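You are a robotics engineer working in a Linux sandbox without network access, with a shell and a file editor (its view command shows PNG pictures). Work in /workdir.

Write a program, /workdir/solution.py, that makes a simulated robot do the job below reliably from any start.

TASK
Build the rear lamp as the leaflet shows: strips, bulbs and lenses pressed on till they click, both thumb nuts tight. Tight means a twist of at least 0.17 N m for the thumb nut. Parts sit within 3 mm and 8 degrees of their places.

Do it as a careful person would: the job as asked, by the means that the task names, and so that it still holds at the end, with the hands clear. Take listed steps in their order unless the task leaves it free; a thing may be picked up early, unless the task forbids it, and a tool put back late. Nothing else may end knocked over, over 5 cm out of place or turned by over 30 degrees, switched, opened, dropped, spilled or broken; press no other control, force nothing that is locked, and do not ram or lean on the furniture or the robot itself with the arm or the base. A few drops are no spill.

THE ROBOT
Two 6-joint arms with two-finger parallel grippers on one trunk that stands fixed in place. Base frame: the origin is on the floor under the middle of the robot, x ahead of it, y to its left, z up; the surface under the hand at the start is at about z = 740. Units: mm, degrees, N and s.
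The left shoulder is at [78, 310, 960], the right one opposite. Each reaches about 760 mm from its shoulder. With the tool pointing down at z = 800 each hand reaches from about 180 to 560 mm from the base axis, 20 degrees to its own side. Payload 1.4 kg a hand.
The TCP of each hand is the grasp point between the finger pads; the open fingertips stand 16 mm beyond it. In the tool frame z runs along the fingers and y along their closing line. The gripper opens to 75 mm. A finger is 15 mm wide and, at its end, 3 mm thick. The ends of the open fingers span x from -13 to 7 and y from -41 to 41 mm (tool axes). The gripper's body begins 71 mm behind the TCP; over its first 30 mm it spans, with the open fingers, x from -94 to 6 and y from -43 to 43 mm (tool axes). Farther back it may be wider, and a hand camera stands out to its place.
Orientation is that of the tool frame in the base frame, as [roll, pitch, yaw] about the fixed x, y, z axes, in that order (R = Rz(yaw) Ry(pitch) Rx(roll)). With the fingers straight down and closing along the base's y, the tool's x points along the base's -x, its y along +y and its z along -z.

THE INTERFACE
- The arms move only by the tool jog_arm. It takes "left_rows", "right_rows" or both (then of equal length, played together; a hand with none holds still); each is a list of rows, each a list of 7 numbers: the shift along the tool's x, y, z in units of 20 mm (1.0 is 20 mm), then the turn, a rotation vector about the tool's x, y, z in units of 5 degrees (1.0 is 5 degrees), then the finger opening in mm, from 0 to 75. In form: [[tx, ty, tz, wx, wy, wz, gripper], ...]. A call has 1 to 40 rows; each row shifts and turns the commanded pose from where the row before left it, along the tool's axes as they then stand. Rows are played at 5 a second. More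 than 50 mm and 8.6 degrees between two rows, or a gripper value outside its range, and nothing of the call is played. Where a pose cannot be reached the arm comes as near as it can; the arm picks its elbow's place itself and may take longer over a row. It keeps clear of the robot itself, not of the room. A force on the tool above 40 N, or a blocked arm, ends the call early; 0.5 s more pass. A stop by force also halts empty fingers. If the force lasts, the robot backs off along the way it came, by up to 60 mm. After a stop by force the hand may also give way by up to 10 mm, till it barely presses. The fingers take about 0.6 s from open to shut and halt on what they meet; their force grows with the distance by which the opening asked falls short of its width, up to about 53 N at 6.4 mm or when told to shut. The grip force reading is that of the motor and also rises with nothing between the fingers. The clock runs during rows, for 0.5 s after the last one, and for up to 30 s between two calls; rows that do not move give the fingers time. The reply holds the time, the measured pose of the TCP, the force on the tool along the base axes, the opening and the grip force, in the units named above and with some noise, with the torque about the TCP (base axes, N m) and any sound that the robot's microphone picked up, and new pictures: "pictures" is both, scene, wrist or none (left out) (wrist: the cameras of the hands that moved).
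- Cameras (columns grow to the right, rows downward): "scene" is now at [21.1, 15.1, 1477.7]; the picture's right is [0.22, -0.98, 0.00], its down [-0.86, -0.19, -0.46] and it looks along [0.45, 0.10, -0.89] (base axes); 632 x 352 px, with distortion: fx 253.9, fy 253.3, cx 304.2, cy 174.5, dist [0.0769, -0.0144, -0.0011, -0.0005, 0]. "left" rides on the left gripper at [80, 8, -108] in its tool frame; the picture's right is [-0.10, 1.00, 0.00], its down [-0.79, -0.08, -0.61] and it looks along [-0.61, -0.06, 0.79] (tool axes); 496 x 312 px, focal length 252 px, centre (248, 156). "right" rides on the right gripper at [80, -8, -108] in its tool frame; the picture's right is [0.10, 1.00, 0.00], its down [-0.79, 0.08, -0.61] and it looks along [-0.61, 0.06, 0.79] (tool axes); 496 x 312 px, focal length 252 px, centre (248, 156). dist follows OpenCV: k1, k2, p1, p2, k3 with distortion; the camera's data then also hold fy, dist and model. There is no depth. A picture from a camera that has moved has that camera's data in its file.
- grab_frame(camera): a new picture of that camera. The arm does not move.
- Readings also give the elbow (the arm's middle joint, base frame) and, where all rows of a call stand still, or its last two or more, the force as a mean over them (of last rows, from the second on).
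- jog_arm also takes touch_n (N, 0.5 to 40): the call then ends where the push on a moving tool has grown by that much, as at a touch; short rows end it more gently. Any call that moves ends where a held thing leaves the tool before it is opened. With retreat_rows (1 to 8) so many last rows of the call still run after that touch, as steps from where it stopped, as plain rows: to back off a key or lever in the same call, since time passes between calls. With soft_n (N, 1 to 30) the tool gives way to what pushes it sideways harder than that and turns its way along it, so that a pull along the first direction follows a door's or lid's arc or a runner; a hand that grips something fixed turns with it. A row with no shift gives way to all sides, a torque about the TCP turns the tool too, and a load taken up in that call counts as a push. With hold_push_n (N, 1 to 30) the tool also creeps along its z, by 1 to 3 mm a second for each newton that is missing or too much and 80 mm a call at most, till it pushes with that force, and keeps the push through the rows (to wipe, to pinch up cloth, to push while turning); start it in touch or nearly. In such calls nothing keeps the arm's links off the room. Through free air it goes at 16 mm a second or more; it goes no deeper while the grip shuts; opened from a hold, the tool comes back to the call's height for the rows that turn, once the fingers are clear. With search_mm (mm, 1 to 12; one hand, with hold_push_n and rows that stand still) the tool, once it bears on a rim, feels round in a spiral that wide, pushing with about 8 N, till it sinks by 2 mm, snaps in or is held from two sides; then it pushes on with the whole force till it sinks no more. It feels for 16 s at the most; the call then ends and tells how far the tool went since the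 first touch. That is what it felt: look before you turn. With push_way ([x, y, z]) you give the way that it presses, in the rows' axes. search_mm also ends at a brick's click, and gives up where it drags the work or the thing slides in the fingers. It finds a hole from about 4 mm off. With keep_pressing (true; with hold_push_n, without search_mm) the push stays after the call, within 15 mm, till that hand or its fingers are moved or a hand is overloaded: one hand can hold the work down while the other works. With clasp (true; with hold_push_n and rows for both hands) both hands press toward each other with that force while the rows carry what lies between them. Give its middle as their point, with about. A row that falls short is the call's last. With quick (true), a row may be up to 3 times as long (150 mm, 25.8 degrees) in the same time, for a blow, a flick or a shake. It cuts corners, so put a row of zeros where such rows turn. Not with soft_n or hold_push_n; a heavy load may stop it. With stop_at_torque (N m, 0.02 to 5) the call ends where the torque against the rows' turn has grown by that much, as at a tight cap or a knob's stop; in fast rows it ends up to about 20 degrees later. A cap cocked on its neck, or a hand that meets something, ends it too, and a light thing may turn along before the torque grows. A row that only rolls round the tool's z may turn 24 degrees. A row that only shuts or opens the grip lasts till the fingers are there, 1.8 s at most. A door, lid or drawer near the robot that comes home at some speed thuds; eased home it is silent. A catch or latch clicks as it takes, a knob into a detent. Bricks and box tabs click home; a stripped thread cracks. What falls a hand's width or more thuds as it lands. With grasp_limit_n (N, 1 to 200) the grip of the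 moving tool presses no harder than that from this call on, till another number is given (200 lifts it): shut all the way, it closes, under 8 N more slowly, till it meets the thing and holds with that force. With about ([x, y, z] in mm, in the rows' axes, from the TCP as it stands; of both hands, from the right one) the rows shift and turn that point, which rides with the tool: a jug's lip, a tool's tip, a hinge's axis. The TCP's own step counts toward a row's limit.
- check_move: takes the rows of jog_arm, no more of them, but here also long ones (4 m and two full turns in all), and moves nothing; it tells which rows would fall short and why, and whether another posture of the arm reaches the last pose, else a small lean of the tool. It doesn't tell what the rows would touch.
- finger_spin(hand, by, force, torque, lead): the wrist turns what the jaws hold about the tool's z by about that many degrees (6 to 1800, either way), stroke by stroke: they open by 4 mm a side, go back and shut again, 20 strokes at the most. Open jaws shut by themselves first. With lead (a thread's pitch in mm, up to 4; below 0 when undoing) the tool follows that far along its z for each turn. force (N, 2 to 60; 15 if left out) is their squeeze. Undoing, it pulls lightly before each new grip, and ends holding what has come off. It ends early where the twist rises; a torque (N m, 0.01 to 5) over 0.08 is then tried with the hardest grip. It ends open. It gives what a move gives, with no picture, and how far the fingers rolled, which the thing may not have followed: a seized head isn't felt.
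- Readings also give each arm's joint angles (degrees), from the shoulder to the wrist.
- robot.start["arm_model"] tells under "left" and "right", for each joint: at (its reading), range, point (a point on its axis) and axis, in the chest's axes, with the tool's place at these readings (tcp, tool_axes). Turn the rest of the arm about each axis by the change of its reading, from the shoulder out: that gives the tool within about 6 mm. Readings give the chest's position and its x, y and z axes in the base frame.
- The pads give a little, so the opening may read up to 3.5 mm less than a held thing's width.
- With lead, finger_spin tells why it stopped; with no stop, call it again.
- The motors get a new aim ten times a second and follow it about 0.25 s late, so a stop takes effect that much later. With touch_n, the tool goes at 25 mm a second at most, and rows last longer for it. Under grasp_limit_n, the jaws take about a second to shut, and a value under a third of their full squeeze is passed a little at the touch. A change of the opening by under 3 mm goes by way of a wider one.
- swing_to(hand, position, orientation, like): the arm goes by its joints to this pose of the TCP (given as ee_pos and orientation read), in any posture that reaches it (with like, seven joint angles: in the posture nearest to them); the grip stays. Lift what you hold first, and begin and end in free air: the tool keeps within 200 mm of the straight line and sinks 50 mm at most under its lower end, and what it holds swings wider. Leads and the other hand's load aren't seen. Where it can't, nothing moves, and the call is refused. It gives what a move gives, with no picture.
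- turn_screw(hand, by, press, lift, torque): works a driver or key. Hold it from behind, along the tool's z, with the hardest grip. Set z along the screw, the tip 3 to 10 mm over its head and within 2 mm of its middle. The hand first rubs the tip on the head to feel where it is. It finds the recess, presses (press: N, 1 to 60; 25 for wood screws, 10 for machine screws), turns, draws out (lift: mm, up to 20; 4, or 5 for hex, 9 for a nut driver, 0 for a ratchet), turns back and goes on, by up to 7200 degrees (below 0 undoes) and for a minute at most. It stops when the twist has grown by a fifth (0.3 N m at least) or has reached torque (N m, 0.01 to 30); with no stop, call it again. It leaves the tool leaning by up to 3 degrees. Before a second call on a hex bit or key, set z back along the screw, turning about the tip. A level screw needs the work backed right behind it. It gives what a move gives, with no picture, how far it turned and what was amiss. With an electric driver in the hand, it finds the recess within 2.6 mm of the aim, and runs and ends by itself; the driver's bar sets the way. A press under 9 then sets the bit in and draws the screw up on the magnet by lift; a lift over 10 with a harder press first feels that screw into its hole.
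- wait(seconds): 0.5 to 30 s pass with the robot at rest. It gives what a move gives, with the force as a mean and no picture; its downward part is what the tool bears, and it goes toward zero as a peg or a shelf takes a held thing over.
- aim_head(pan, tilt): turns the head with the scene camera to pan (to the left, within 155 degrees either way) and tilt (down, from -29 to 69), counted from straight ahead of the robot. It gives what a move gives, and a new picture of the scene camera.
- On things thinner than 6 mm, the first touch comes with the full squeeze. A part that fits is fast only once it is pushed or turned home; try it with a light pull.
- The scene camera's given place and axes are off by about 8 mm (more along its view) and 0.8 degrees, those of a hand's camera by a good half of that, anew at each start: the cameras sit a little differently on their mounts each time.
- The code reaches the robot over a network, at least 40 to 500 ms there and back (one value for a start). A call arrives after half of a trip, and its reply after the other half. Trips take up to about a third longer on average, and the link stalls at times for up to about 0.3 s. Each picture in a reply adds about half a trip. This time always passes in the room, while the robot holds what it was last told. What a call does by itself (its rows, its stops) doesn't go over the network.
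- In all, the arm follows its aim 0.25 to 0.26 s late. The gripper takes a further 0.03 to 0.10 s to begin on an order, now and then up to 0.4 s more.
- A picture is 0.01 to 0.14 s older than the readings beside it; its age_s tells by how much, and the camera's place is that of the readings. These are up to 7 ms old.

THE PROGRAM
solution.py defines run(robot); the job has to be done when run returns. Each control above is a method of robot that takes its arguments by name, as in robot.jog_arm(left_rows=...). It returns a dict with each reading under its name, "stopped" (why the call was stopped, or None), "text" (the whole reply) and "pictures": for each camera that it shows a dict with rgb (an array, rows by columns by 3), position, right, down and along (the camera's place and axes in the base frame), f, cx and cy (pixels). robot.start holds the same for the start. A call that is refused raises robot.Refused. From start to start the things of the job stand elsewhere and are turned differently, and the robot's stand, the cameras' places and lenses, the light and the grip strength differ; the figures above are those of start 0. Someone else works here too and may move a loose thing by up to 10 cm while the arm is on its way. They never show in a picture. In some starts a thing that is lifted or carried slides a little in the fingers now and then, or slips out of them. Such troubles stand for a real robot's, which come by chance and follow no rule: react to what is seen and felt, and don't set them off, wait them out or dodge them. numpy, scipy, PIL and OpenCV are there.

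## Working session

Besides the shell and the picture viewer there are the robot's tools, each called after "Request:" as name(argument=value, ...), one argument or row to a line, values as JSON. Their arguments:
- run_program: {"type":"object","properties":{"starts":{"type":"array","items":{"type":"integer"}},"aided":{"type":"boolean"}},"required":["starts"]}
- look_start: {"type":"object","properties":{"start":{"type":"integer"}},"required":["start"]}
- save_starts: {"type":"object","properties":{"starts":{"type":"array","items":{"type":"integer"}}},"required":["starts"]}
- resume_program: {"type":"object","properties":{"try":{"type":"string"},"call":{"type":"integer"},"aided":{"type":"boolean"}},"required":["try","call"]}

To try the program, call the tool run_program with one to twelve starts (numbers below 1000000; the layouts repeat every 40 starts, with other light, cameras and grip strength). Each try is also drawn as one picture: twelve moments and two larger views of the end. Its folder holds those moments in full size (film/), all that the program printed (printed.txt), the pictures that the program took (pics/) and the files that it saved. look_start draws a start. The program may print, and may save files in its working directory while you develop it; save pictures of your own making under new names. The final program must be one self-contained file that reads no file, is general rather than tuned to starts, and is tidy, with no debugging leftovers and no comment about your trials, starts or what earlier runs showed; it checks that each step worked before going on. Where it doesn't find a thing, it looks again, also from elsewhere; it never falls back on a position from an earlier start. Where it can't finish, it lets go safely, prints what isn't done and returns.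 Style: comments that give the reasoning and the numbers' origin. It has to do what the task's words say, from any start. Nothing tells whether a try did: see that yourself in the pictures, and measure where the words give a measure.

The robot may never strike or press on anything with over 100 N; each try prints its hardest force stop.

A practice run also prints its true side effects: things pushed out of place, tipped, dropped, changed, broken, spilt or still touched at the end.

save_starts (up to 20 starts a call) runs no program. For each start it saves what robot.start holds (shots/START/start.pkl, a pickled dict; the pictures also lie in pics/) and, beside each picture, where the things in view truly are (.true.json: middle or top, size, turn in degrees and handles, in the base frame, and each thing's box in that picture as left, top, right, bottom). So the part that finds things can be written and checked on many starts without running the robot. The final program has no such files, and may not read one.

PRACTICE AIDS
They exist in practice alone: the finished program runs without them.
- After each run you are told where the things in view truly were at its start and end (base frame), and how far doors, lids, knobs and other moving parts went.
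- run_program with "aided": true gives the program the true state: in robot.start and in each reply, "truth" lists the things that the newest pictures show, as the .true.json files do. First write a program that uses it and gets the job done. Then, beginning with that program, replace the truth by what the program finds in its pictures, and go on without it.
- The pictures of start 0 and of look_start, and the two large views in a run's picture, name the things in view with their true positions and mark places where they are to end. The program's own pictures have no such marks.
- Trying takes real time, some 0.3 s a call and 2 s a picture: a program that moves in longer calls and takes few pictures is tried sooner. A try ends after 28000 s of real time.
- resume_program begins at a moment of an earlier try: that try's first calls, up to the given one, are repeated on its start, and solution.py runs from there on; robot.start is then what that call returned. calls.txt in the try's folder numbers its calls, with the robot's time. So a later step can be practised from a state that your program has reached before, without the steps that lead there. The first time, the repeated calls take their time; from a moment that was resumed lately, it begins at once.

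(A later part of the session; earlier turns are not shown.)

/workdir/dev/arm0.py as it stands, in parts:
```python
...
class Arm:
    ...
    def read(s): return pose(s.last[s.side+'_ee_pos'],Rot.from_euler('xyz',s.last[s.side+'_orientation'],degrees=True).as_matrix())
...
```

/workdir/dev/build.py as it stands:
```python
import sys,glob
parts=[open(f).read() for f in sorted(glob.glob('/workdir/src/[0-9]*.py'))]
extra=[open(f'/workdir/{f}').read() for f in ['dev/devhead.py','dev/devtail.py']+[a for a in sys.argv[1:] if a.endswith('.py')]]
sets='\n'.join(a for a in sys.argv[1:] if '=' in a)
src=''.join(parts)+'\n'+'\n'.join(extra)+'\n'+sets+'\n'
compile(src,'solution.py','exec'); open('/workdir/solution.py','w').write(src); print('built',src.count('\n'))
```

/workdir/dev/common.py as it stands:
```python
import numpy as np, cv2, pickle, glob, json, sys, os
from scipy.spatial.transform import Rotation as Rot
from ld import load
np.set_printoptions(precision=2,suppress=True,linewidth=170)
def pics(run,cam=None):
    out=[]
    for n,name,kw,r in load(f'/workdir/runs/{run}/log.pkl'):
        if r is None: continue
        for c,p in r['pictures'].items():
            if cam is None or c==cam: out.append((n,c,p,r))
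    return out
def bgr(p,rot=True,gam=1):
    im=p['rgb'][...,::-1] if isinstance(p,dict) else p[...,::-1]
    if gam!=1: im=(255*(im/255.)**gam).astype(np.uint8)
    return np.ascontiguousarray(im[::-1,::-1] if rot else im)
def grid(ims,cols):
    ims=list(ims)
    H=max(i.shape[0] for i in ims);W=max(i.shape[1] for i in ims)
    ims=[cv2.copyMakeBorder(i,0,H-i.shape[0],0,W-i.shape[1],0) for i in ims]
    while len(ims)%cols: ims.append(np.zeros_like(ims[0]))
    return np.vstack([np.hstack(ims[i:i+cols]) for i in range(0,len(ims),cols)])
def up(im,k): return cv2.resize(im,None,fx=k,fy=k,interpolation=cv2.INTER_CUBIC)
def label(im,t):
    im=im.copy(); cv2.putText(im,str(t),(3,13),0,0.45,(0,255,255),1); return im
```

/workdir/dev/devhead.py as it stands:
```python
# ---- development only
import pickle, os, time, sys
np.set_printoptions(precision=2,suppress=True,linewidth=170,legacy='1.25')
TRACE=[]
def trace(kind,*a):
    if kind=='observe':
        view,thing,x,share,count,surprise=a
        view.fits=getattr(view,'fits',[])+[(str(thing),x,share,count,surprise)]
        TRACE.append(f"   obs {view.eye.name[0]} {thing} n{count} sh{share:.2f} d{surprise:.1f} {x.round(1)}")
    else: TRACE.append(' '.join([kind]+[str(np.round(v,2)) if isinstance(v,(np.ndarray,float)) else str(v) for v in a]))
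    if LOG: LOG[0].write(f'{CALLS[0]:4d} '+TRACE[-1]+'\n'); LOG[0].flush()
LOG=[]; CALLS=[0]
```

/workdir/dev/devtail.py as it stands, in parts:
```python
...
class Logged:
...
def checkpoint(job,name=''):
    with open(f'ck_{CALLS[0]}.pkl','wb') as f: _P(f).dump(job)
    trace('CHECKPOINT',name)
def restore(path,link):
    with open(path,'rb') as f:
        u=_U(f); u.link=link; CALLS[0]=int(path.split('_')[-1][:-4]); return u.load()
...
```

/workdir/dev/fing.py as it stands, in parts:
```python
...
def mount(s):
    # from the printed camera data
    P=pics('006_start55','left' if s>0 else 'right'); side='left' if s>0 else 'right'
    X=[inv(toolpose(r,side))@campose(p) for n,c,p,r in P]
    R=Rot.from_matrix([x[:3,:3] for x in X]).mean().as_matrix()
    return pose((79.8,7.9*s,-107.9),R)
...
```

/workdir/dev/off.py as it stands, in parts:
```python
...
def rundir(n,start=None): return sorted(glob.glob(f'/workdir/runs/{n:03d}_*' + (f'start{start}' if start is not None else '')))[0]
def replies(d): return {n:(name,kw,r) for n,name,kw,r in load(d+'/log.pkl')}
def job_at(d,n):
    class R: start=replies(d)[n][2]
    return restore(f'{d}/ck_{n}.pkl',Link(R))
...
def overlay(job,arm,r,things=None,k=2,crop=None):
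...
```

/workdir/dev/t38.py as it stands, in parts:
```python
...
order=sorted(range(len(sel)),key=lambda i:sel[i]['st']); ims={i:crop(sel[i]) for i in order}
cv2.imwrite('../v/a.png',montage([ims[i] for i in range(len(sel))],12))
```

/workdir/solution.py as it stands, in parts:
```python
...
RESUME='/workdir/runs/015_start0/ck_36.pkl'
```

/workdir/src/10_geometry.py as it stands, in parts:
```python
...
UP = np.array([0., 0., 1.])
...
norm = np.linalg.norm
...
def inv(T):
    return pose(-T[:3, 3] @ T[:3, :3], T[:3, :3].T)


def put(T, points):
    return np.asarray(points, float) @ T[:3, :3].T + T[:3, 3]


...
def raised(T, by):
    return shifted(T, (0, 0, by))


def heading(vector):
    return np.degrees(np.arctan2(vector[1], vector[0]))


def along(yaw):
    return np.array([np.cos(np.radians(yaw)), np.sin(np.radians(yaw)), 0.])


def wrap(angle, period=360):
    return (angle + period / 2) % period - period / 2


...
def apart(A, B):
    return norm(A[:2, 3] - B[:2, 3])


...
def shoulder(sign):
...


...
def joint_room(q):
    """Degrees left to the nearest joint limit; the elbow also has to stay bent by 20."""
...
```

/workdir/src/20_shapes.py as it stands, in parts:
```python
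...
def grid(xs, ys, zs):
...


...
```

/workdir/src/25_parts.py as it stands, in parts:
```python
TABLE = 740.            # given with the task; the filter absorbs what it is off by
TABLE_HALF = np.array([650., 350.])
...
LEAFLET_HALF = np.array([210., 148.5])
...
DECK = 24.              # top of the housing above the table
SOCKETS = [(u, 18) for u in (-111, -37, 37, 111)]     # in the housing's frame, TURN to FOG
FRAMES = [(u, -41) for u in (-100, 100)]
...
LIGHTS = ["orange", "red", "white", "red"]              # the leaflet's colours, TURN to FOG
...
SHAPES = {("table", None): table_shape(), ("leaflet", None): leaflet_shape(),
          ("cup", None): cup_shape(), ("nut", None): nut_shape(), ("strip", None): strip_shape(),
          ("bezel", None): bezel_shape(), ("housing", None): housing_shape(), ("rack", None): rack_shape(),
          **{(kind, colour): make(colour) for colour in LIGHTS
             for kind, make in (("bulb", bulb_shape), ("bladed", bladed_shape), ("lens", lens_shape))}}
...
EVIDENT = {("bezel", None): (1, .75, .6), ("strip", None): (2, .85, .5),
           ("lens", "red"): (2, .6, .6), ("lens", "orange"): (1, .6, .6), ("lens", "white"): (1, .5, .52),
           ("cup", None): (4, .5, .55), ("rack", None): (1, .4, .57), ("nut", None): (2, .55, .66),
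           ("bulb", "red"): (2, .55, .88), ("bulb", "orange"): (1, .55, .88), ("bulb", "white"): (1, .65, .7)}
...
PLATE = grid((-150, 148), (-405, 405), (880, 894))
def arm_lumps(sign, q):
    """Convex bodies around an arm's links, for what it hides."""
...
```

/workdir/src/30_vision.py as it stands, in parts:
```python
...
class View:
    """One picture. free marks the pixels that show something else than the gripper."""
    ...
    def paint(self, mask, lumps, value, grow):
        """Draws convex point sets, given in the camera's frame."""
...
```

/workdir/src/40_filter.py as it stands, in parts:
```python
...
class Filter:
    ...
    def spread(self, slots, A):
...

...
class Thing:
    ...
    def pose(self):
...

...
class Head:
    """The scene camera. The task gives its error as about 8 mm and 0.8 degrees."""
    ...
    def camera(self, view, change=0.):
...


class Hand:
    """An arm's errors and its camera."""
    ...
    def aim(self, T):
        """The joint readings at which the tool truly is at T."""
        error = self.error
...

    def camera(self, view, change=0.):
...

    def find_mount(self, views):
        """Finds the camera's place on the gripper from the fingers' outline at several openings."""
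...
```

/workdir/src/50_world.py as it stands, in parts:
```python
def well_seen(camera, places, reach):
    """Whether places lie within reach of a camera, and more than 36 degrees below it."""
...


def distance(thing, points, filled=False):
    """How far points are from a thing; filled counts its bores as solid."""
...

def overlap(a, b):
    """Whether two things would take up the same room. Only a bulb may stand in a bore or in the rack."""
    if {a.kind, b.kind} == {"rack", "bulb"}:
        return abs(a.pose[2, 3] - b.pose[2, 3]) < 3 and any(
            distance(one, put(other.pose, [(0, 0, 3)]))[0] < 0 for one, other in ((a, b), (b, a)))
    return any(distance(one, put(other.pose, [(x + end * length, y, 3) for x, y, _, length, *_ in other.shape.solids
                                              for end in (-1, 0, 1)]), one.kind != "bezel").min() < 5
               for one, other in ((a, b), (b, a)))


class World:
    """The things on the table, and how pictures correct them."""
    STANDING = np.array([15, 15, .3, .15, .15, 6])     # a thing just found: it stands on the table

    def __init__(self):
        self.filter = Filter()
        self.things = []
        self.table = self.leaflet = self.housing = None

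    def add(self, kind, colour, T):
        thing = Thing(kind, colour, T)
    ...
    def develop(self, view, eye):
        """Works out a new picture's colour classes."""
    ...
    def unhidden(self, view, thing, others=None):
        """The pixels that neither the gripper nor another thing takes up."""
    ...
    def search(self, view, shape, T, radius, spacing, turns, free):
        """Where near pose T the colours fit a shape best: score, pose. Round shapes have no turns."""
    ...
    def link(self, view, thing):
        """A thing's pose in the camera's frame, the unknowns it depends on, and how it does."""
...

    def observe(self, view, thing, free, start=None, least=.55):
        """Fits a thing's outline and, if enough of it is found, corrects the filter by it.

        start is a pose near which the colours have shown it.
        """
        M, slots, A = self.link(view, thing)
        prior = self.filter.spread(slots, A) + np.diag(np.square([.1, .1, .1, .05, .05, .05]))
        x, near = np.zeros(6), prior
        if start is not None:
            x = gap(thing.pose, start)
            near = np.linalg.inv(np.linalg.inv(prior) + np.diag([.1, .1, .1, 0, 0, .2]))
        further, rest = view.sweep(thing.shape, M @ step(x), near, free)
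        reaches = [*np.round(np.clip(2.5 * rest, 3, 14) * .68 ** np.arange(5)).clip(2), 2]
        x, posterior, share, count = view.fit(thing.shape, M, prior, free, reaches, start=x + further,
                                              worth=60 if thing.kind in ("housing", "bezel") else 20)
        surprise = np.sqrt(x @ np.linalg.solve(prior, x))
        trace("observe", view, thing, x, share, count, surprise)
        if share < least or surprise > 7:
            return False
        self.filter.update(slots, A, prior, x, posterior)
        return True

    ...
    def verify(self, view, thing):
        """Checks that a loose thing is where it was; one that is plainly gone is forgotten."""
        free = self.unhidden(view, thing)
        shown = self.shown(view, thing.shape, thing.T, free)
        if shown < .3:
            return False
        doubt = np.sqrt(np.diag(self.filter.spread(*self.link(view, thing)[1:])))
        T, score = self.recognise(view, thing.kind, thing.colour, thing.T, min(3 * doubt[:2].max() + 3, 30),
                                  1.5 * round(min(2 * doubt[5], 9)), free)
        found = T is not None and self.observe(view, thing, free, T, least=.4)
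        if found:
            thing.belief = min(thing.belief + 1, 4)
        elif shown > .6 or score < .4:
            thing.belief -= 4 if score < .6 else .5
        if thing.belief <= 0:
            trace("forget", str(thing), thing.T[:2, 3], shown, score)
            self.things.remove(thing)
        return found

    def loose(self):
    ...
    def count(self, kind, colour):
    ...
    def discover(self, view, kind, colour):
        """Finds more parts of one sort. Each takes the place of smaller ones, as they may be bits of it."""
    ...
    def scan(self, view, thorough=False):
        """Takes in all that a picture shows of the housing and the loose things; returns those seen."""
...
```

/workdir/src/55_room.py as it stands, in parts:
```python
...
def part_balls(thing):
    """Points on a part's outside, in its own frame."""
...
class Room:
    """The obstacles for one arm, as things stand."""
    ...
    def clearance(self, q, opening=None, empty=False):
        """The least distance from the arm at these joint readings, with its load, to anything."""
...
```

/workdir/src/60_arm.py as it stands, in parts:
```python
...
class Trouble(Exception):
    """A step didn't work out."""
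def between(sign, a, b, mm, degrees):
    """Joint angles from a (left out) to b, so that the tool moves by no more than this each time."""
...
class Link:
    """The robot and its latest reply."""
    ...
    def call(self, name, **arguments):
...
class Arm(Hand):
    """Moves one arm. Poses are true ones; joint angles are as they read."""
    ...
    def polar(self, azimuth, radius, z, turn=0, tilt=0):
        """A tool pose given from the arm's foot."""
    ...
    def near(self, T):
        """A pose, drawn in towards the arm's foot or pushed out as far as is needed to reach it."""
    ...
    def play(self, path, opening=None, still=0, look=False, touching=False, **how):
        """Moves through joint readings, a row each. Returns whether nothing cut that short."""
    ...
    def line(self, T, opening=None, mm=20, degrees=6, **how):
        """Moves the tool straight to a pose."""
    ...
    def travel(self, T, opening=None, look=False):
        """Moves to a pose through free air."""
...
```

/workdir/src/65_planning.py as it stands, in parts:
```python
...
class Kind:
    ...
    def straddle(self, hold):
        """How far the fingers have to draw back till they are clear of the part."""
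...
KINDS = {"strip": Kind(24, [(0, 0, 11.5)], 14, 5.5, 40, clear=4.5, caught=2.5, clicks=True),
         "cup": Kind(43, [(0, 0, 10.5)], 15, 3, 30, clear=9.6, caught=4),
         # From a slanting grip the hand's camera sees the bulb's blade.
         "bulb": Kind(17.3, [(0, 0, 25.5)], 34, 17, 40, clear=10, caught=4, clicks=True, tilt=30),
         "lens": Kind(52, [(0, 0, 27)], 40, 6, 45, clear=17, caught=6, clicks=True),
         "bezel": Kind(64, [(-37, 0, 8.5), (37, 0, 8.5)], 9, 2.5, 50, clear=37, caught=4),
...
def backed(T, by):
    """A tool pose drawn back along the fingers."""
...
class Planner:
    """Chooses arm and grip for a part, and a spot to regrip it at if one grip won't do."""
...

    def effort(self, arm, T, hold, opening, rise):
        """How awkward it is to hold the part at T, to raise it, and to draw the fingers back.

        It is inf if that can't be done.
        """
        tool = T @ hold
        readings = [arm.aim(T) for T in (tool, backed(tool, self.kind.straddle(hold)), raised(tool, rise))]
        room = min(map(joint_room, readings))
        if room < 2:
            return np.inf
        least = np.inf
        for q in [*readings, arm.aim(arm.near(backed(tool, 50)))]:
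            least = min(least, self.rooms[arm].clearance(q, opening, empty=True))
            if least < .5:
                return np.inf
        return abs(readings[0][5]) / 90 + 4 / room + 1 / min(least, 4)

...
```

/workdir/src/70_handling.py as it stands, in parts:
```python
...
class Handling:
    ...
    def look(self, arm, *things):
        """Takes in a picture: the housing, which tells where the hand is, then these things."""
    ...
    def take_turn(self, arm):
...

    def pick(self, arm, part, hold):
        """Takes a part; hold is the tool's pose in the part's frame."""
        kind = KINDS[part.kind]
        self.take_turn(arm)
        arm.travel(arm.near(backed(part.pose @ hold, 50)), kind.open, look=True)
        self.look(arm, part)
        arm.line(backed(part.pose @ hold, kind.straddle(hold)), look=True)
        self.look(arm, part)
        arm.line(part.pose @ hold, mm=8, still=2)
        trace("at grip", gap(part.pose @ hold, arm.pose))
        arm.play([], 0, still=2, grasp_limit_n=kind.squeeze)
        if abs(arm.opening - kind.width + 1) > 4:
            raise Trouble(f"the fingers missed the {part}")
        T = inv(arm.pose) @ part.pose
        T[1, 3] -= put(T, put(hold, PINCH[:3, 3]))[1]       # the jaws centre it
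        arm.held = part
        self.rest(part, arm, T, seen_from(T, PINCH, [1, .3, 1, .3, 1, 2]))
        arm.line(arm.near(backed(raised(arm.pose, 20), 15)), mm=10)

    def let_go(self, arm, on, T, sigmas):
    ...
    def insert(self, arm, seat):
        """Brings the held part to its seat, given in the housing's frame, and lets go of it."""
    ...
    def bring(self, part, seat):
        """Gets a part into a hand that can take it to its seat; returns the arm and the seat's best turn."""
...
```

```bash
cd /workdir && python - <<'E'
def sub(f,a,b,n=1):
    s=open(f).read(); assert s.count(a)>=1,(f,a); open(f,'w').write(s.replace(a,b,n))
s=open('src/50_world.py').read()
a=s.index('def overlap('); b=s.index('class World:')
s=s[:a]+'''def overlap(a, b):
    """Whether two things would take up the same room. A bulb may stand in the bezel or the rack."""
    if {a.kind, b.kind} == {"rack", "bulb"} and abs(a.pose[2, 3] - b.pose[2, 3]) > 3:
        return False
    for one, other in ((a, b), (b, a)):
        points = put(other.pose, np.vstack([part_balls(other)[:, :3], np.zeros(3)]))
        points[:, 2] = one.pose[2, 3] + 3
        if distance(one, points, one.kind != "bezel").min() < -2.5:
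            return True
    return False


'''+s[b:]
open('src/50_world.py','w').write(s)
sub('src/50_world.py','''            thing.belief -= 4 if score < .6 else .5
''','''            thing.belief -= 4 if score < .6 and thing.kind != "rack" else .5    # the rack is table-coloured
''')
sub('src/70_handling.py','''    def pick(self, arm, part, hold):
        """Takes a part; hold is the tool's pose in the part's frame."""
        kind = KINDS[part.kind]
        self.take_turn(arm)
        arm.travel(arm.near(backed(part.pose @ hold, 50)), kind.open, look=True)
        self.look(arm, part)
        arm.line(backed(part.pose @ hold, kind.straddle(hold)), look=True)
        self.look(arm, part)
        arm.line(part.pose @ hold, mm=8, still=2)
''','''    def watch(self, arm, part, hold):
        """Looks at a part on the way to it: someone may have moved it, or put something beside it."""
        before = part.pose
        seen = part in self.world.scan(arm.view())
        if part not in self.world.things or apart(before, part.pose) > 15:
            raise Trouble(f"the {part} isn't where it was")
        if Planner(self.world, [arm], part).effort(arm, part.pose, hold, KINDS[part.kind].open, 5, -1) == np.inf:
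            raise Trouble(f"the fingers have no room at the {part}")
        return seen

    def pick(self, arm, part, hold):
        """Takes a part; hold is the tool's pose in the part's frame."""
        kind = KINDS[part.kind]
        self.take_turn(arm)
        arm.travel(arm.near(backed(part.pose @ hold, 60)), kind.open, look=True)
        seen = self.watch(arm, part, hold)
        arm.line(backed(part.pose @ hold, kind.straddle(hold) + 4), look=True)
        if not (self.watch(arm, part, hold) or seen):
            raise Trouble(f"the {part} doesn't show clearly")
        arm.line(part.pose @ hold, mm=8, still=2)
''')
sub('src/70_handling.py','''        arm.line(arm.near(backed(raised(arm.pose, 20), 15)), mm=10)
''','''        tool = raised(arm.pose, 13)     # straight up first: a bulb may stand in the rack
        arm.line(tool, mm=7)
        arm.line(arm.near(backed(raised(tool, 10), 12)), mm=12)
''')
sub('src/65_planning.py','''    def effort(self, arm, T, hold, opening, rise):''','''    def effort(self, arm, T, hold, opening, rise, margin=1):''')
sub('src/65_planning.py','''        if room < 2:
            return np.inf''','''        if room < 1.5 + margin:
            return np.inf''')
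sub('src/65_planning.py','''            if least < .5:
                return np.inf
        return abs(readings[0][5]) / 90 + 4 / room + 1 / min(least, 4)''','''            if least < margin:
                return np.inf
        return abs(readings[0][5]) / 90 + 4 / room + 1 / np.clip(least, .5, 4)''')
open('src/75_search.py','w').write('''

# ---------------------------------------------------------------- finding things

def covers(camera, places):
    """Which places a hand camera shows with room around them, clear of shut fingers and the plate."""
    x, y, z = put(inv(camera), places).T
    ray = camera[:3, 3] - places
    passes = places + ray * (PLATE[:, 2].max() - TABLE) / ray[:, 2:]
    return (well_seen(camera, places, Hand.RANGE - 25) & (abs(x) < .8 * z) & (y > -.48 * z)
            & ((y < -.2 * z) | (abs(x) > .3 * z)) & (abs(passes[:, :2]) > PLATE.max(0)[:2] + 10).any(1))


class Search:
    def head_view(self, pan):
        view = View(self.link.call("aim_head", pan=float(pan), tilt=62)["pictures"]["scene"])
        robot = [PLATE] + [lump for arm in self.arms for lump in arm_lumps(arm.sign, arm.q)]
        view.paint(view.free, [put(inv(view.given), lump) for lump in robot], 0, 2)
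        self.world.develop(view, self.head)
        return view

    def overview(self):
        """Finds housing, table and leaflet with the head's camera."""
        world, shape = self.world, SHAPES["housing", None]
        first = self.link.reply["head pan, tilt"][0]
        for pan in first + np.array([0, 35, -35, 70, -70]):
            view = self.head_view(pan)
            score, T = world.search(view, shape, pose(470 * along(pan) + TABLE * UP), 340, 14,
                                    range(0, 180, 10), world.unhidden(view, None))
            if score > .5:
                break
        else:
            raise Trouble("the housing isn't in sight")
        view = self.head_view(heading(T[:3, 3]))
        free = world.unhidden(view, None)
        score, T = world.search(view, shape, T, 24, 3, np.r_[-8:9:2, 172:189:2], free)
        world.housing = world.add("housing", None, T)
        world.observe(view, world.housing, free, T, least=.3)
        # The table lies about as the housing does; its y axis points away from the robot.
        yaw = heading(T[:3, 3]) - 90
        T = pose(T[:3, 3], (0, 0, yaw + wrap(heading(T[:3, 0]) - yaw, 180)))
        table, T = world.search(view, SHAPES["table", None], T, 220, 15, range(-12, 13, 3), free)
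        world.table = world.add("table", None, T)
        world.observe(view, world.table, free, least=.3)
        world.develop(view, self.head)
        leaflet, T = world.search(view, SHAPES["leaflet", None], world.table.T, 300, 10, range(-12, 13, 3), free)
        world.leaflet = world.add("leaflet", None, T)
        world.observe(view, world.leaflet, free, least=.1)
        world.discover(view, "bezel", None)
        trace("overview", score, table, leaflet, [(t.T[:2, 3], heading(t.T[:3, 0])) for t in world.things])

    def calibrate(self, arm):
        """Finds the camera's place on the gripper, then the arm's errors from views of the housing."""
        world, housing = self.world, self.world.housing
        self.take_turn(arm)
        views = []
        for opening in (75, 45, 15):    # against the light wall and leaflet the dark fingers show best
            arm.travel(arm.polar(20, 300, 1150, 0, 55), opening, look=True)
            views.append(arm.view())
        arm.mount, share = arm.find_mount(views)
        trace("mount", arm.mount[:3, 3], share)
        way = housing.T[:3, 3] - shoulder(arm.sign)
        azimuth, radius = heading(way), norm(way[:2])
        for aside, short, z, turn, tilt in ((0, 80, 920, 0, 0), (0, 60, 870, 45, 10), (0, 60, 870, -45, 10),
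                                            (15 * arm.sign, 120, 880, 0, 25)):
            arm.travel(arm.polar(azimuth + aside, min(radius - short, 400), z, turn, tilt), 15, look=True)
            view = arm.view()
            doubt = world.doubt(view, housing)
            if doubt[:2].max() > 8:
                free = world.unhidden(view, housing, [])
                _, T = world.search(view, housing.shape, housing.T, min(4 * doubt[:2].max() + 6, 70), 3,
                                    np.arange(-4, 5) * max(.7 * doubt[5], 1), free)
                world.observe(view, housing, free, T)
            else:
                world.scan(view, thorough=True)
        trace("errors", arm.error[:9])

    def places(self):
        """Where on the table a part could lie within the arms' reach."""
        world = self.world
        places = put(world.table.T, grid(*(np.arange(12 - half, half, 25) for half in TABLE_HALF), [0]))
        reach = np.min([norm((places - shoulder(arm.sign))[:, :2], axis=1) for arm in self.arms], 0)
        x, y, _ = put(inv(world.leaflet.T), places).T
        return places[(reach < 780) & ((y < 0) | (abs(x) > LEAFLET_HALF[0]))
                      & (distance(world.housing, places + 3 * UP) > 0)]

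    def survey(self, arm, places, done, least):
        """Looks these places over, each time from where most of what is still unseen shows.

        It ends when done() or when no view is left that is worth least places.
        """
        poses = [arm.polar(azimuth, radius, 930, turn, tilt) for azimuth in range(-100, 121, 15)
                 for radius in (220, 320, 420) for turn in (-50, 0, 50) for tilt in (0, 20)]
        sights = np.array([covers(T @ arm.mount, places) for T in poses])
        worth = np.ones(len(places))
        while not done():
            doubtful = sum(norm(places - thing.T[:3, 3], axis=1) < 25 for thing in self.world.loose() if thing.belief < 2)
            gains = sights @ (worth + 30 * doubtful * worth)
            order = (-gains / [800 + apart(T, arm.pose) for T in poses]).argsort()
            room = Room(self.world, arm, alone=True)
            best = next((i for i in order if gains[i] >= least and joint_room(arm.aim(poses[i])) > 5
                         and room.clearance(arm.aim(poses[i]), 15) > 30), None)
            if best is None:
                return
            self.take_turn(arm)
            arm.travel(poses[best], 15, look=True)
            self.world.scan(arm.view(), thorough=True)
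            trace("surveyed", gains[best], poses[best][:3, 3])
            worth[sights[best]] *= .2
            sights[best] = False

    def missing(self):
        """The sorts of parts of which too few have been seen twice."""
        things = [(thing.kind, thing.colour) for thing in self.world.things if thing.belief >= 2 or thing.on]
        return [sort for sort, (number, _, _) in EVIDENT.items() if things.count(sort) < number and sort[0] != "rack"]

    def take_stock(self):
        """Calibrates each arm and lets it look over its side of the table."""
        places = self.places()
        reach = [norm(places - shoulder(arm.sign), axis=1) for arm in self.arms]
        for arm, own, other in zip(self.arms, reach, reach[::-1]):
            self.calibrate(arm)
            self.survey(arm, places[own < other + 40], lambda: not self.missing(), 25)
        for arm in self.arms[::-1]:
            self.survey(arm, places, lambda: not self.missing(), 6)

    def find(self, kind, colour, seat):
        """A loose part of this sort; if none is known, it is sought, first near where one went missing."""
        world = self.world

        def known():
            return [thing for thing in world.loose() if (thing.kind, thing.colour) == (kind, colour)]

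        def done():
            return world.count(kind, colour) >= EVIDENT[kind, colour][0]

        places = self.places()
        if not done() and (kind, colour) in world.last_seen:
            spot = world.last_seen.pop((kind, colour))
            for arm in sorted(self.arms, key=lambda arm: norm(spot - shoulder(arm.sign))):
                self.survey(arm, places[norm(places - spot, axis=1) < 140], done, 4)
        for arm in self.arms:
            self.survey(arm, places, known, 3)
        if not known():
            raise Trouble(f"no {colour or 'more'} {kind} is to be seen")
        return min(known(), key=lambda thing: (thing.belief < 2, apart(thing.T, world.housing.T @ seat)))
''')
sub('src/50_world.py','''        doubt = np.sqrt(np.diag(self.filter.spread(*self.link(view, thing)[1:])))
        T, score''','''        doubt = self.doubt(view, thing)
        T, score''')
sub('src/50_world.py','''    def observe(self''','''    def doubt(self, view, thing):
        """By how much a thing may lie off where a picture is expected to show it."""
        return np.sqrt(np.diag(self.filter.spread(*self.link(view, thing)[1:])))

    def observe(self''')
sub('src/50_world.py','''            self.things.remove(thing)
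''','''            self.things.remove(thing)
            self.last_seen[thing.kind, thing.colour] = thing.T[:3, 3]
''')
sub('src/50_world.py','''        self.table = self.leaflet = self.housing = None
''','''        self.table = self.leaflet = self.housing = None
        self.last_seen = {}     # where a part of each sort went missing
''')
E
cat > exp/base.py <<'E'
class Job(Handling,Search):
    def __init__(self,robot):
        self.link=Link(robot); self.world=w=World(); self.head=Head(); w.filter.add(self.head,self.head.SIGMAS)
        self.arms=self.left,self.right=[Arm(n,self.link,w) for n in ('left','right')]
        self.left.other,self.right.other=self.right,self.left
    def begin(self):
        for arm in self.arms: arm.play(between(arm.sign,arm.q,arm.aim(arm.home),45,8))
        self.overview(); self.take_stock()
        trace('things',[(str(t),t.belief,t.T[:3,3].round().tolist()) for t in self.world.loose()])
        print('missing',self.missing(),'surplus',[k for k in EVIDENT if self.world.count(*k)>EVIDENT[k][0]],'rack',self.world.count('rack',None),CALLS[0])
def getjob(robot):
    robot=Logged(robot)
    if 'RESUME' in globals(): return restore(RESUME,Link(robot))
    job=Job(robot); job.begin(); checkpoint(job,'begun'); return job
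SEATS=[('strip',None,pose((*f,DECK))) for f in FRAMES]+[(k,c if k!='cup' else None,pose((*s,DECK))) for k in('cup','bulb','lens') for s,c in zip(SOCKETS,LIGHTS)]+[('bezel',None,pose((0,18,DECK+3.2)))]
E
cat > exp/e7.py <<'E'
def run(robot):
    job=getjob(robot); w=job.world
    for kind,colour,seat in SEATS[len([t for t in w.things if t.on]):globals().get('UPTO',99)]:
        for attempt in range(4):
            try:
                part=job.find(kind,colour,seat)
                arm,s=job.bring(part,seat); job.insert(arm,s); checkpoint(job,f'{part} on'); break
            except Trouble as e:
                print('TROUBLE',e,CALLS[0]); trace('TROUBLE',e)
                if any(a.held for a in job.arms): return
        else: return
        print(part,arm.name[0],CALLS[0],end='; ')
E
python dev/build.py exp/base.py exp/e7.py UPTO=14
```

```text
built 1778
```

Request:
run_program(
  starts=[0],
  aided=true,
)

```text
start 0: the program ran to its end; ended at 411 s after 182 calls; force stops 0; side effects: rl housing is still touched; rl strip1 is still touched; picture: runs/018_start0/film.png
truly, at the start (base frame, mm): lamp housing middle [435.0, 150.0, 764.0], turned -90.0 degrees; reflector cup middle [550.0, 251.0, 747.0], turned -39.0 degrees; reflector cup middle [522.0, 471.0, 747.0], turned 138.0 degrees; reflector cup middle [577.0, -154.0, 747.0], turned -86.0 degrees; reflector cup middle [578.0, 25.0, 747.0], turned 146.0 degrees; bezel middle [299.0, 129.0, 744.0], turned 91.0 degrees; orange bulb middle [336.0, -102.0, 757.0], turned 132.0 degrees; orange lens middle [431.0, 419.0, 760.0], turned -159.0 degrees; red bulb middle [556.0, -266.0, 757.0], turned -157.0 degrees; red lens middle [618.0, 500.0, 760.0], turned -163.0 degrees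; white bulb middle [375.0, -73.0, 757.0], turned 111.0 degrees; clear lens middle [252.0, 453.0, 760.0], turned 125.0 degrees; red bulb middle [379.0, -198.0, 757.0], turned -54.0 degrees; red lens middle [463.0, 556.0, 760.0], turned 178.0 degrees; thumb nut middle [533.0, 118.0, 747.0], turned 91.0 degrees; reflex strip middle [357.0, 574.0, 747.0], turned 152.0 degrees
truly, at the end (base frame, mm): lamp housing middle [435.0, 151.0, 764.0], turned -90.0 degrees; reflector cup middle [522.0, 471.0, 747.0], turned 138.0 degrees; reflector cup middle [577.0, -154.0, 747.0], turned -86.0 degrees; reflector cup middle [578.0, 25.0, 747.0], turned 146.0 degrees; bezel middle [299.0, 129.0, 744.0], turned 91.0 degrees; orange bulb middle [336.0, -102.0, 757.0], turned 132.0 degrees; orange lens middle [431.0, 419.0, 760.0], turned -159.0 degrees; red bulb middle [556.0, -266.0, 757.0], turned -157.0 degrees; red lens middle [618.0, 500.0, 760.0], turned -163.0 degrees; white bulb middle [375.0, -73.0, 757.0], turned 111.0 degrees; clear lens middle [252.0, 453.0, 760.0], turned 125.0 degrees; red bulb middle [379.0, -198.0, 757.0], turned -54.0 degrees; red lens middle [463.0, 556.0, 760.0], turned 178.0 degrees; thumb nut middle [249.0, -111.0, 747.0], turned 52.0 degrees; reflex strip middle [394.0, 51.0, 771.0], turned 90.0 degrees; leaflet middle [742.0, 118.0, 873.0], turned -84.0 degrees
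missing [('bulb', 'white')] surplus [] rack 1 79
strip l 94; TROUBLE the strip doesn't go in 182
```

```bash
cd /workdir && grep -vE "obs |recognise|jog_arm" runs/018_start0/trace.txt | cut -c1-220 | head -90
```

```text
   3 aim_head l 0 {'pan': 12.6, 'tilt': 62} t=5.3 p=[79.4, 519.6, 980.0] F=[-0.6, 1.0, 0.4] Mz=0.03 o=75.0 g=0.1
   4 aim_head l 0 {'pan': 16.86, 'tilt': 62} t=7.0 p=[79.3, 519.5, 979.7] F=[-0.8, 0.7, 0.1] Mz=0.03 o=75.0 g=0.1
   4 discover bezel [290.09 116.32 740.  ] []
   4 overview 0.87 0.6 0.97 [(array([427.67, 138.21]), -90.2964124947178), (array([519.97, 137.38]), -90.27480438644906), (array([647.12,  95.19]), -84.09123550368909), (array([290.09, 116.32]), 90.33515698380985)]
   7 mount [ 77.62   8.75 -99.35] 0.93
   9 discover nut [527.91 112.61 739.99] []
  11 discover orange lens [429.89 414.15 740.07] []
  11 errors [ 0.23  0.3  -0.06 -0.96 -0.66  5.13 -2.51 -5.5   0.83]
  12 surveyed 192.0 [276.66 261.8  930.  ]
  13 discover strip [355.81 570.59 739.97] []
  13 discover red lens [616.68 493.45 740.  ] []
  13 discover red lens [461.89 550.78 740.01] []
  13 discover cup [519.65 465.12 739.98] []
  13 surveyed 105.6 [454.67 443.65 930.  ]
  14 surveyed 199.6 [404.04 540.9  930.  ]
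  15 discover cup [572.71  19.59 740.01] []
  15 discover cup [545.66 245.5  740.05] []
  15 surveyed 71.8 [473.62 227.07 930.  ]
  16 surveyed 99.6 [440.65 122.5  930.  ]
  17 discover white lens [250.3  450.78 739.99] []
  17 surveyed 54.92 [276.66 261.8  930.  ]
  18 surveyed 54.4 [329.97 621.74 930.  ]
  19 surveyed 42.88 [240.21 426.19 930.  ]
  20 surveyed 31.24 [259.39 207.02 930.  ]
  21 surveyed 29.96 [404.04 540.9  930.  ]
  25 mount [  79.17   -5.75 -102.44] 0.95
  28 discover orange bulb [ 332.23 -106.96  740.  ] []
  29 discover cup [ 574.23 -158.2   740.  ] []
  29 errors [ 0.31  0.51  0.32 -1.75  1.06 -0.39 -2.54 -4.25  0.35]
  30 discover nut [ 247.   -115.27  739.97] []
  30 surveyed 280.0 [ 454.67 -156.35  930.  ]
  31 discover strip [ 279.86 -221.52  739.99] []
  31 discover rack [ 428.66 -178.46  739.94] []
  31 discover red bulb [ 377.3  -202.68  739.98] []
  31 discover red bulb [ 555.54 -269.86  739.98] []
  31 surveyed 185.2 [ 378.78 -272.11  930.  ]
  32 surveyed 172.12 [ 378.78 -272.11  930.  ]
  33 surveyed 102.06 [ 266.73 -224.76  930.  ]
  34 surveyed 58.56 [ 478.4  -263.39  930.  ]
  35 surveyed 35.94 [ 478.4  -263.39  930.  ]
  36 surveyed 29.95 [ 473.62 -372.93  930.  ]
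  37 surveyed 28.69 [ 276.66 -338.2   930.  ]
  38 surveyed 25.2 [404.04 -59.1  930.  ]
  39 surveyed 107.0 [ 322.13 -116.46  930.  ]
  40 surveyed 101.8 [ 375.14 -355.57  930.  ]
  41 surveyed 74.6 [ 478.4  -263.39  930.  ]
  42 surveyed 51.68 [ 478.4  -263.39  930.  ]
  43 surveyed 63.52 [ 266.73 -224.76  930.  ]
  44 surveyed 49.04 [404.04 -59.1  930.  ]
  45 surveyed 47.8 [237.5   80.65 930.  ]
  46 surveyed 26.14 [237.5   80.65 930.  ]
  47 surveyed 34.01 [ 276.66 -338.2   930.  ]
  48 surveyed 33.01 [ 473.62 -372.93  930.  ]
  49 surveyed 19.51 [ 473.62 -372.93  930.  ]
  50 surveyed 17.2 [ 279.16 -280.83  930.  ]
  51 surveyed 13.7 [404.04 -59.1  930.  ]
  52 surveyed 11.43 [ 454.67 -156.35  930.  ]
  53 surveyed 9.86 [ 478.4  -263.39  930.  ]
  54 surveyed 9.79 [329.97  21.74 930.  ]
  55 surveyed 7.13 [ 201.41 -131.47  930.  ]
  56 surveyed 6.24 [237.5   80.65 930.  ]
  58 surveyed 107.0 [201.41 468.53 930.  ]
  59 surveyed 88.4 [266.73 375.24 930.  ]
  60 surveyed 83.4 [454.67 443.65 930.  ]
  61 surveyed 85.0 [440.65 122.5  930.  ]
  62 surveyed 77.2 [300.9  -44.04 930.  ]
  63 surveyed 46.64 [300.9  -44.04 930.  ]
  64 surveyed 51.4 [378.78 327.89 930.  ]
  65 surveyed 58.4 [329.97 621.74 930.  ]
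  66 surveyed 41.76 [404.04 540.9  930.  ]
  67 surveyed 38.24 [454.67 443.65 930.  ]
  68 surveyed 32.6 [375.14 244.43 930.  ]
  69 surveyed 32.28 [381.74  30.03 930.  ]
  70 surveyed 30.48 [203.65 -94.67 930.  ]
  71 surveyed 24.55 [404.04 540.9  930.  ]
  72 surveyed 16.91 [478.4  336.61 930.  ]
  73 surveyed 12.95 [440.65 122.5  930.  ]
  74 surveyed 10.56 [276.66 261.8  930.  ]
  75 surveyed 9.9 [300.9  -44.04 930.  ]
  76 surveyed 6.59 [203.65 -94.67 930.  ]
  77 surveyed 9.15 [404.04 540.9  930.  ]
  78 surveyed 7.66 [152.98 499.39 930.  ]
  79 surveyed 6.43 [454.67 443.65 930.  ]
  79 things [('bezel', 4, [298.0, 124.0, 741.0]), ('nut', 4, [532.0, 114.0, 739.0]), ('orange lens', 4, [430.0, 415.0, 740.0]), ('strip', 4, [355.0, 571.0, 740.0]), ('red lens', 4, [617.0, 496.0, 740.0]), ('red lens', 4,
  79 CHECKPOINT begun
  79 plan strip left direct 0.0 [355.3 570.6 740.3]
  82 at grip [-0.12 -0.01 -0.81 -0.1   0.05  0.47]
  87 CHECKPOINT strip over
  87 COMPARE strip [ 0.3   0.69 -0.23] 0.13
  89 lower 2.5 [ 0.   -1.33  3.5  -0.06 -0.09  0.05] 1.37
```

```bash
cd /workdir && grep -E "recognise bulb white" runs/018_start0/trace.txt | cut -c1-120 | head -30; sed -n '/^ 10[0-9] /,$p' runs/018_start0/trace.txt | grep -E "COMPARE|lower|obs l strip|obs r strip" | cut -c1-150 | head -50
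```

```text
  10 recognise bulb white [542.88 232.99] 0.85 0.64
  28 recognise bulb white [370.35 -75.85] 0.99 0.94
  30 recognise bulb white [371.75 -72.56] 0.95 0.54
  33 recognise bulb white [374.91 -72.81] 0.99 0.8
  37 recognise bulb white [ 173.52 -239.67] 0.81 0.47
  38 recognise bulb white [371.54 -74.85] 1.0 0.83
  39 recognise bulb white [374.94 -74.34] 1.0 0.9
  43 recognise bulb white [375.67 -72.98] 0.98 0.54
  44 recognise bulb white [371.94 -75.04] 1.0 0.8
  45 recognise bulb white [372.01 -75.59] 0.95 0.97
  46 recognise bulb white [373.38 -77.05] 0.91 0.85
  47 recognise bulb white [ 173.43 -238.76] 0.79 0.43
  51 recognise bulb white [374.25 -76.49] 1.0 0.8
  53 recognise bulb white [ 349.37 -490.21] 0.72 0.29
  61 recognise bulb white [372.8  -77.88] 0.98 0.86
  62 recognise bulb white [374.12 -76.88] 0.99 0.97
  63 recognise bulb white [374.21 -76.48] 1.0 1.0
  69 recognise bulb white [372.67 -78.21] 0.98 0.87
  75 recognise bulb white [376.05 -77.23] 1.0 0.91
  76 recognise bulb white [376.21 -76.05] 0.96 0.85
 110 recognise bulb white [376.03 -80.01] 0.94 0.74
 102    obs r strip n73 sh0.77 d1.1 [ 0.8  0.2 -0.  -0.1 -0.3  0.4]
 104 lower -1 [ 1.03  0.35  0.62  0.19 -0.19  0.15] 5.05
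 108    obs r strip n73 sh0.77 d0.7 [-1.1  0.2  0.2  0.  -0.   1.3]
 110    obs l strip n73 sh0.93 d4.1 [ 0.2 -1.3 -0.1 -0.   0.1 -0.5]
 111    obs l strip n73 sh0.89 d3.0 [-1.5 -0.1  0.4  0.   0.3 -0.4]
 116    obs l strip n73 sh0.77 d1.7 [ 0.5 -0.   1.5  0.  -0.8  0.4]
 117    obs l strip n73 sh0.73 d1.3 [ 0.3 -0.1  0.4  0.  -0.1 -0.1]
 119 lower 2.5 [-0.05  0.48  3.58 -0.06 -0.16 -0.4 ] 1.02
 120 lower -1.5 [-0.32 -0.09  0.29 -0.33  0.07 -0.  ] 3.41
 121 lower -5.5 [ 0.12 -0.26 -0.22 -0.24 -0.04  0.1 ] 8.38
 122 lower -7.5 [-0.31  0.17 -0.63 -0.16 -0.25  0.  ] 10.81
 123 lower -9.5 [ 0.22  0.04 -1.03 -0.27 -0.34  0.1 ] 13.27
 124 lower -11.5 [ 0.36  0.08 -1.44 -0.18 -0.45  0.1 ] 16.28
 125 lower -13.5 [ 1.02  0.05 -1.75 -0.3  -0.64  0.2 ] 19.97
 126 lower -15.5 [ 0.96  0.15 -1.95 -0.31 -0.74  0.2 ] 21.27
 127 lower -17.5 [ 1.63  0.45 -2.76 -0.33 -0.94  0.21] 24.53
 128    obs l strip n73 sh0.75 d1.4 [ 0.2  0.1  0.6 -0.1  0.2 -0.8]
 130 lower 2.5 [-0.93  0.48  4.21 -0.08  0.04 -0.17] 0.4
 131 lower -1.5 [-0.27  0.3   1.21 -0.08 -0.06 -0.07] 3.04
 132 lower -5.5 [-0.13  0.34  0.51  0.01 -0.17 -0.07] 8.71
 133 lower -7.5 [-0.    0.51  0.   -0.1  -0.26 -0.07] 12.11
 134 lower -9.5 [ 0.4   0.78 -0.19 -0.2  -0.25 -0.07] 13.87
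 135 lower -11.5 [ 0.57  0.88 -0.6  -0.21 -0.45 -0.06] 17.02
 136 lower -13.5 [ 0.1   0.78 -0.91 -0.22 -0.55 -0.06] 17.93
 137 lower -15.5 [ 0.34  0.88 -1.32 -0.23 -0.65 -0.06] 21.67
 138 lower -17.5 [ 0.88  1.39 -2.12 -0.24 -0.75 -0.06] 24.16
 139    obs l strip n73 sh0.85 d0.7 [ 0.2  0.1  0.3 -0.1 -0.1  0. ]
 141 lower 2.5 [-1.26  0.73  3.69 -0.08  0.06 -0.12] 0.06
 142 lower -1.5 [-0.84  0.48  1.19  0.02  0.05 -0.02] 3.22
 143 lower -5.5 [-0.6   0.49  0.19  0.01 -0.05 -0.02] 9.97
 144 lower -7.5 [-0.5   0.59 -0.01  0.01 -0.05 -0.02] 12.51
 145 lower -9.5 [-0.3   0.79 -0.41  0.01 -0.05 -0.02] 15.78
 146 lower -11.5 [-0.1   0.89 -0.61  0.01 -0.05 -0.02] 17.67
 147 lower -13.5 [-0.13  1.   -1.32 -0.   -0.25 -0.01] 19.77
 148 lower -15.5 [ 0.01  1.1  -1.72 -0.01 -0.35 -0.01] 23.23
 149 lower -17.5 [ 0.64  1.74 -2.12  0.08 -0.45 -0.01] 24.87
 150    obs l strip n73 sh0.84 d1.1 [-0.8  0.  -1.  -0.   0.8  0.2]
 152 lower 2.5 [-0.18  0.29  3.06  0.29  0.18  0.15] 0.13
 153 lower -1.5 [0.14 0.47 0.26 0.19 0.19 0.15] 2.14
 154 lower -5.5 [ 0.54  0.57 -0.03  0.19  0.19  0.15] 9.87
 155 lower -7.5 [ 0.68  0.58 -0.54  0.18  0.09  0.15] 11.83
 156 lower -9.5 [ 0.91  0.58 -1.15  0.17 -0.01  0.25] 14.47
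 157 lower -11.5 [ 1.09  0.78 -1.56  0.15 -0.21  0.16] 18.72
 158 lower -13.5 [ 1.29  0.89 -1.96  0.15 -0.21  0.16] 20.52
 159 lower -15.5 [ 1.63  1.09 -2.26  0.15 -0.31  0.16] 22.58
 160 lower -17.5 [ 2.17  1.93 -2.86  0.24 -0.41  0.16] 24.24
 161    obs l strip n73 sh0.77 d0.5 [ 0.2  0.1  0.2  0.  -0.4 -0.1]
 163 lower 2.5 [0.29 0.3  4.27 0.22 0.14 0.2 ] 0.66
 164 lower -1.5 [-0.52 -0.08  1.37 -0.07  0.26  0.1 ] 2.44
 165 lower -5.5 [-0.37 -0.11 -0.04 -0.18  0.17 -0.  ] 9.44
```

```bash
cd /workdir && grep -nE "heard|snap|click" runs/018_start0/trace.txt | cut -c1-260; grep -E "^ +(9[0-9]|10[0-9]|11[0-9]|12[0-2]) " runs/018_start0/trace.txt | grep -vE "obs |recognise" | cut -c1-200
```

```text
767:  90 jog_arm l 6  t=251.1 p=[399.0, 248.4, 784.5] F=[-2.75, 0.59, 1.98] Mz=-0.02 o=23.2 g=35.3 heard: snap
  90 jog_arm l 6  t=251.1 p=[399.0, 248.4, 784.5] F=[-2.75, 0.59, 1.98] Mz=-0.02 o=23.2 g=35.3 heard: snap
  90 lower -1.5 [-0.4   0.14  0.14  0.37  0.18  0.15] 1.98
  91 jog_arm l 2  t=252.1 p=[399.0, 248.6, 785.2] F=[-2.6, 0.9, -2.9] Mz=-0.03 o=23.2 g=35.4
  92 jog_arm l 3  t=253.6 p=[399.4, 248.5, 785.1] F=[-2.01, 0.24, -0.19] Mz=0.0 o=32.1 g=0.0
  93 jog_arm l 2  t=254.7 p=[401.0, 248.4, 797.7] F=[2.1, -0.9, -1.3] Mz=-0.04 o=32.1 g=0.0
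  94 jog_arm l 3  t=256.0 p=[399.2, 249.4, 834.9] F=[-1.6, -0.1, 0.0] Mz=-0.03 o=32.1 g=0.1
  94 CHECKPOINT strip on
  94 plan strip right direct 10.0 [ 281.69 -222.49  740.57]
  95 jog_arm l 22  t=261.5 p=[79.7, 520.2, 978.8] F=[0.8, -2.3, -2.2] Mz=-0.05 o=32.1 g=0.0
  96 jog_arm r 13  t=264.9 p=[280.7, -230.2, 819.1] F=[0.0, 0.0, 0.2] Mz=0.01 o=38.0 g=0.0
  97 jog_arm r 4  t=266.6 p=[281.8, -221.3, 774.3] F=[0.2, -1.2, 1.1] Mz=0.02 o=38.0 g=0.0
  98 jog_arm r 4  t=268.3 p=[280.8, -217.6, 758.3] F=[-0.83, -0.69, 1.0] Mz=0.01 o=38.0 g=0.1
  98 at grip [-0.91  0.48  0.48 -0.35  0.14 -0.36]
  99 jog_arm r 2 {'grasp_limit_n': 40} t=269.8 p=[280.8, -218.0, 758.2] F=[-1.24, -0.37, 0.57] Mz=0.0 o=23.2 g=35.7
 100 jog_arm r 2  t=270.9 p=[280.4, -218.5, 770.6] F=[-0.1, -0.3, -1.3] Mz=0.0 o=23.2 g=34.9
 101 jog_arm r 2  t=272.0 p=[279.2, -220.6, 792.7] F=[-0.7, 0.9, -2.2] Mz=-0.02 o=23.2 g=35.6
 102 jog_arm r 15  t=275.9 p=[224.7, 0.5, 780.5] F=[0.1, -1.9, 0.0] Mz=0.01 o=23.2 g=35.8
 103 jog_arm r 6  t=278.0 p=[225.9, 2.6, 762.7] F=[-1.4, -1.57, 0.65] Mz=0.02 o=23.2 g=35.4
 104 jog_arm r 6  t=279.8 p=[226.8, 3.3, 760.0] F=[-1.66, -2.45, 5.05] Mz=0.01 o=23.2 g=35.6
 104 lower -1 [ 1.03  0.35  0.62  0.19 -0.19  0.15] 5.05
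 105 jog_arm r 2  t=280.9 p=[227.5, 5.0, 760.9] F=[-2.1, -2.1, 1.2] Mz=0.01 o=23.2 g=35.2
 106 jog_arm r 3  t=282.4 p=[227.5, 5.2, 760.8] F=[-0.36, -0.72, 1.16] Mz=0.01 o=32.1 g=0.2
 107 jog_arm r 2  t=283.5 p=[227.9, 4.0, 771.0] F=[0.9, 0.1, -0.5] Mz=0.0 o=32.1 g=0.0
 108 jog_arm r 3  t=284.8 p=[227.3, -2.7, 810.5] F=[-0.4, -0.5, -0.9] Mz=-0.01 o=32.1 g=0.2
 108 plan strip left direct 0.0 [225.2    2.19 740.05]
 109 jog_arm r 12  t=288.2 p=[289.8, -292.7, 997.8] F=[2.2, -0.3, 1.3] Mz=0.01 o=32.1 g=0.2
 110 jog_arm l 23  t=293.7 p=[232.5, 7.4, 822.2] F=[-0.6, 1.9, 0.5] Mz=0.01 o=38.2 g=0.1
 111 jog_arm l 4  t=295.5 p=[233.1, 5.1, 777.8] F=[-0.9, 1.2, 2.0] Mz=0.03 o=38.2 g=0.0
 112 jog_arm l 5  t=297.4 p=[232.4, 4.5, 761.5] F=[-0.44, 0.45, 1.14] Mz=0.03 o=38.2 g=0.0
 112 at grip [ 0.52  0.15 -0.17  0.05  0.2   0.03]
 113 jog_arm l 2 {'grasp_limit_n': 40} t=299.1 p=[232.0, 4.3, 761.4] F=[0.05, 0.22, 1.24] Mz=-0.01 o=23.2 g=36.2
 114 jog_arm l 2  t=300.1 p=[232.4, 4.2, 772.0] F=[1.0, -1.3, -1.0] Mz=0.0 o=23.2 g=36.5
 115 jog_arm l 2  t=301.2 p=[232.1, 5.0, 795.9] F=[-0.6, 0.1, -1.0] Mz=-0.01 o=23.2 g=35.8
 116 jog_arm l 8  t=303.5 p=[401.5, 48.7, 828.6] F=[-1.8, 2.7, -1.1] Mz=0.01 o=23.2 g=36.5
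 117 jog_arm l 5  t=305.4 p=[397.8, 47.4, 793.3] F=[-2.0, 1.4, -1.2] Mz=-0.02 o=23.2 g=36.2
 117 CHECKPOINT strip over
 118 jog_arm l 4  t=307.0 p=[397.7, 47.2, 790.9] F=[0.66, -0.64, 0.11] Mz=0.03 o=23.2 g=36.1
 119 jog_arm l 5  t=308.7 p=[397.5, 47.2, 788.2] F=[-1.52, 1.16, 1.02] Mz=-0.01 o=23.2 g=36.1
 119 lower 2.5 [-0.05  0.48  3.58 -0.06 -0.16 -0.4 ] 1.02
 120 jog_arm l 5  t=310.4 p=[398.0, 47.0, 784.9] F=[0.02, -0.24, 3.41] Mz=0.14 o=23.2 g=36.3
 120 lower -1.5 [-0.32 -0.09  0.29 -0.33  0.07 -0.  ] 3.41
 121 jog_arm l 6  t=312.2 p=[398.2, 47.4, 784.4] F=[0.93, -1.04, 8.38] Mz=0.07 o=23.2 g=35.8
 121 lower -5.5 [ 0.12 -0.26 -0.22 -0.24 -0.04  0.1 ] 8.38
 122 jog_arm l 4  t=313.7 p=[397.8, 46.9, 784.0] F=[-1.59, 0.97, 10.81] Mz=0.04 o=23.2 g=36.8
 122 lower -7.5 [-0.31  0.17 -0.63 -0.16 -0.25  0.  ] 10.81
```

```bash
cd /workdir/dev && export OMP_NUM_THREADS=1 && python - <<'E'
from off import *
d=rundir(18); R=replies(d); ims=[]
for n in (87,117,128,150):
    job=job_at(d,n); ims.append(overlay(job,job.left,R[n][2],k=3,crop=(100,65)))
cv2.imwrite('../v/a.png',montage(ims,2))
E
```

```text
(no output)
```

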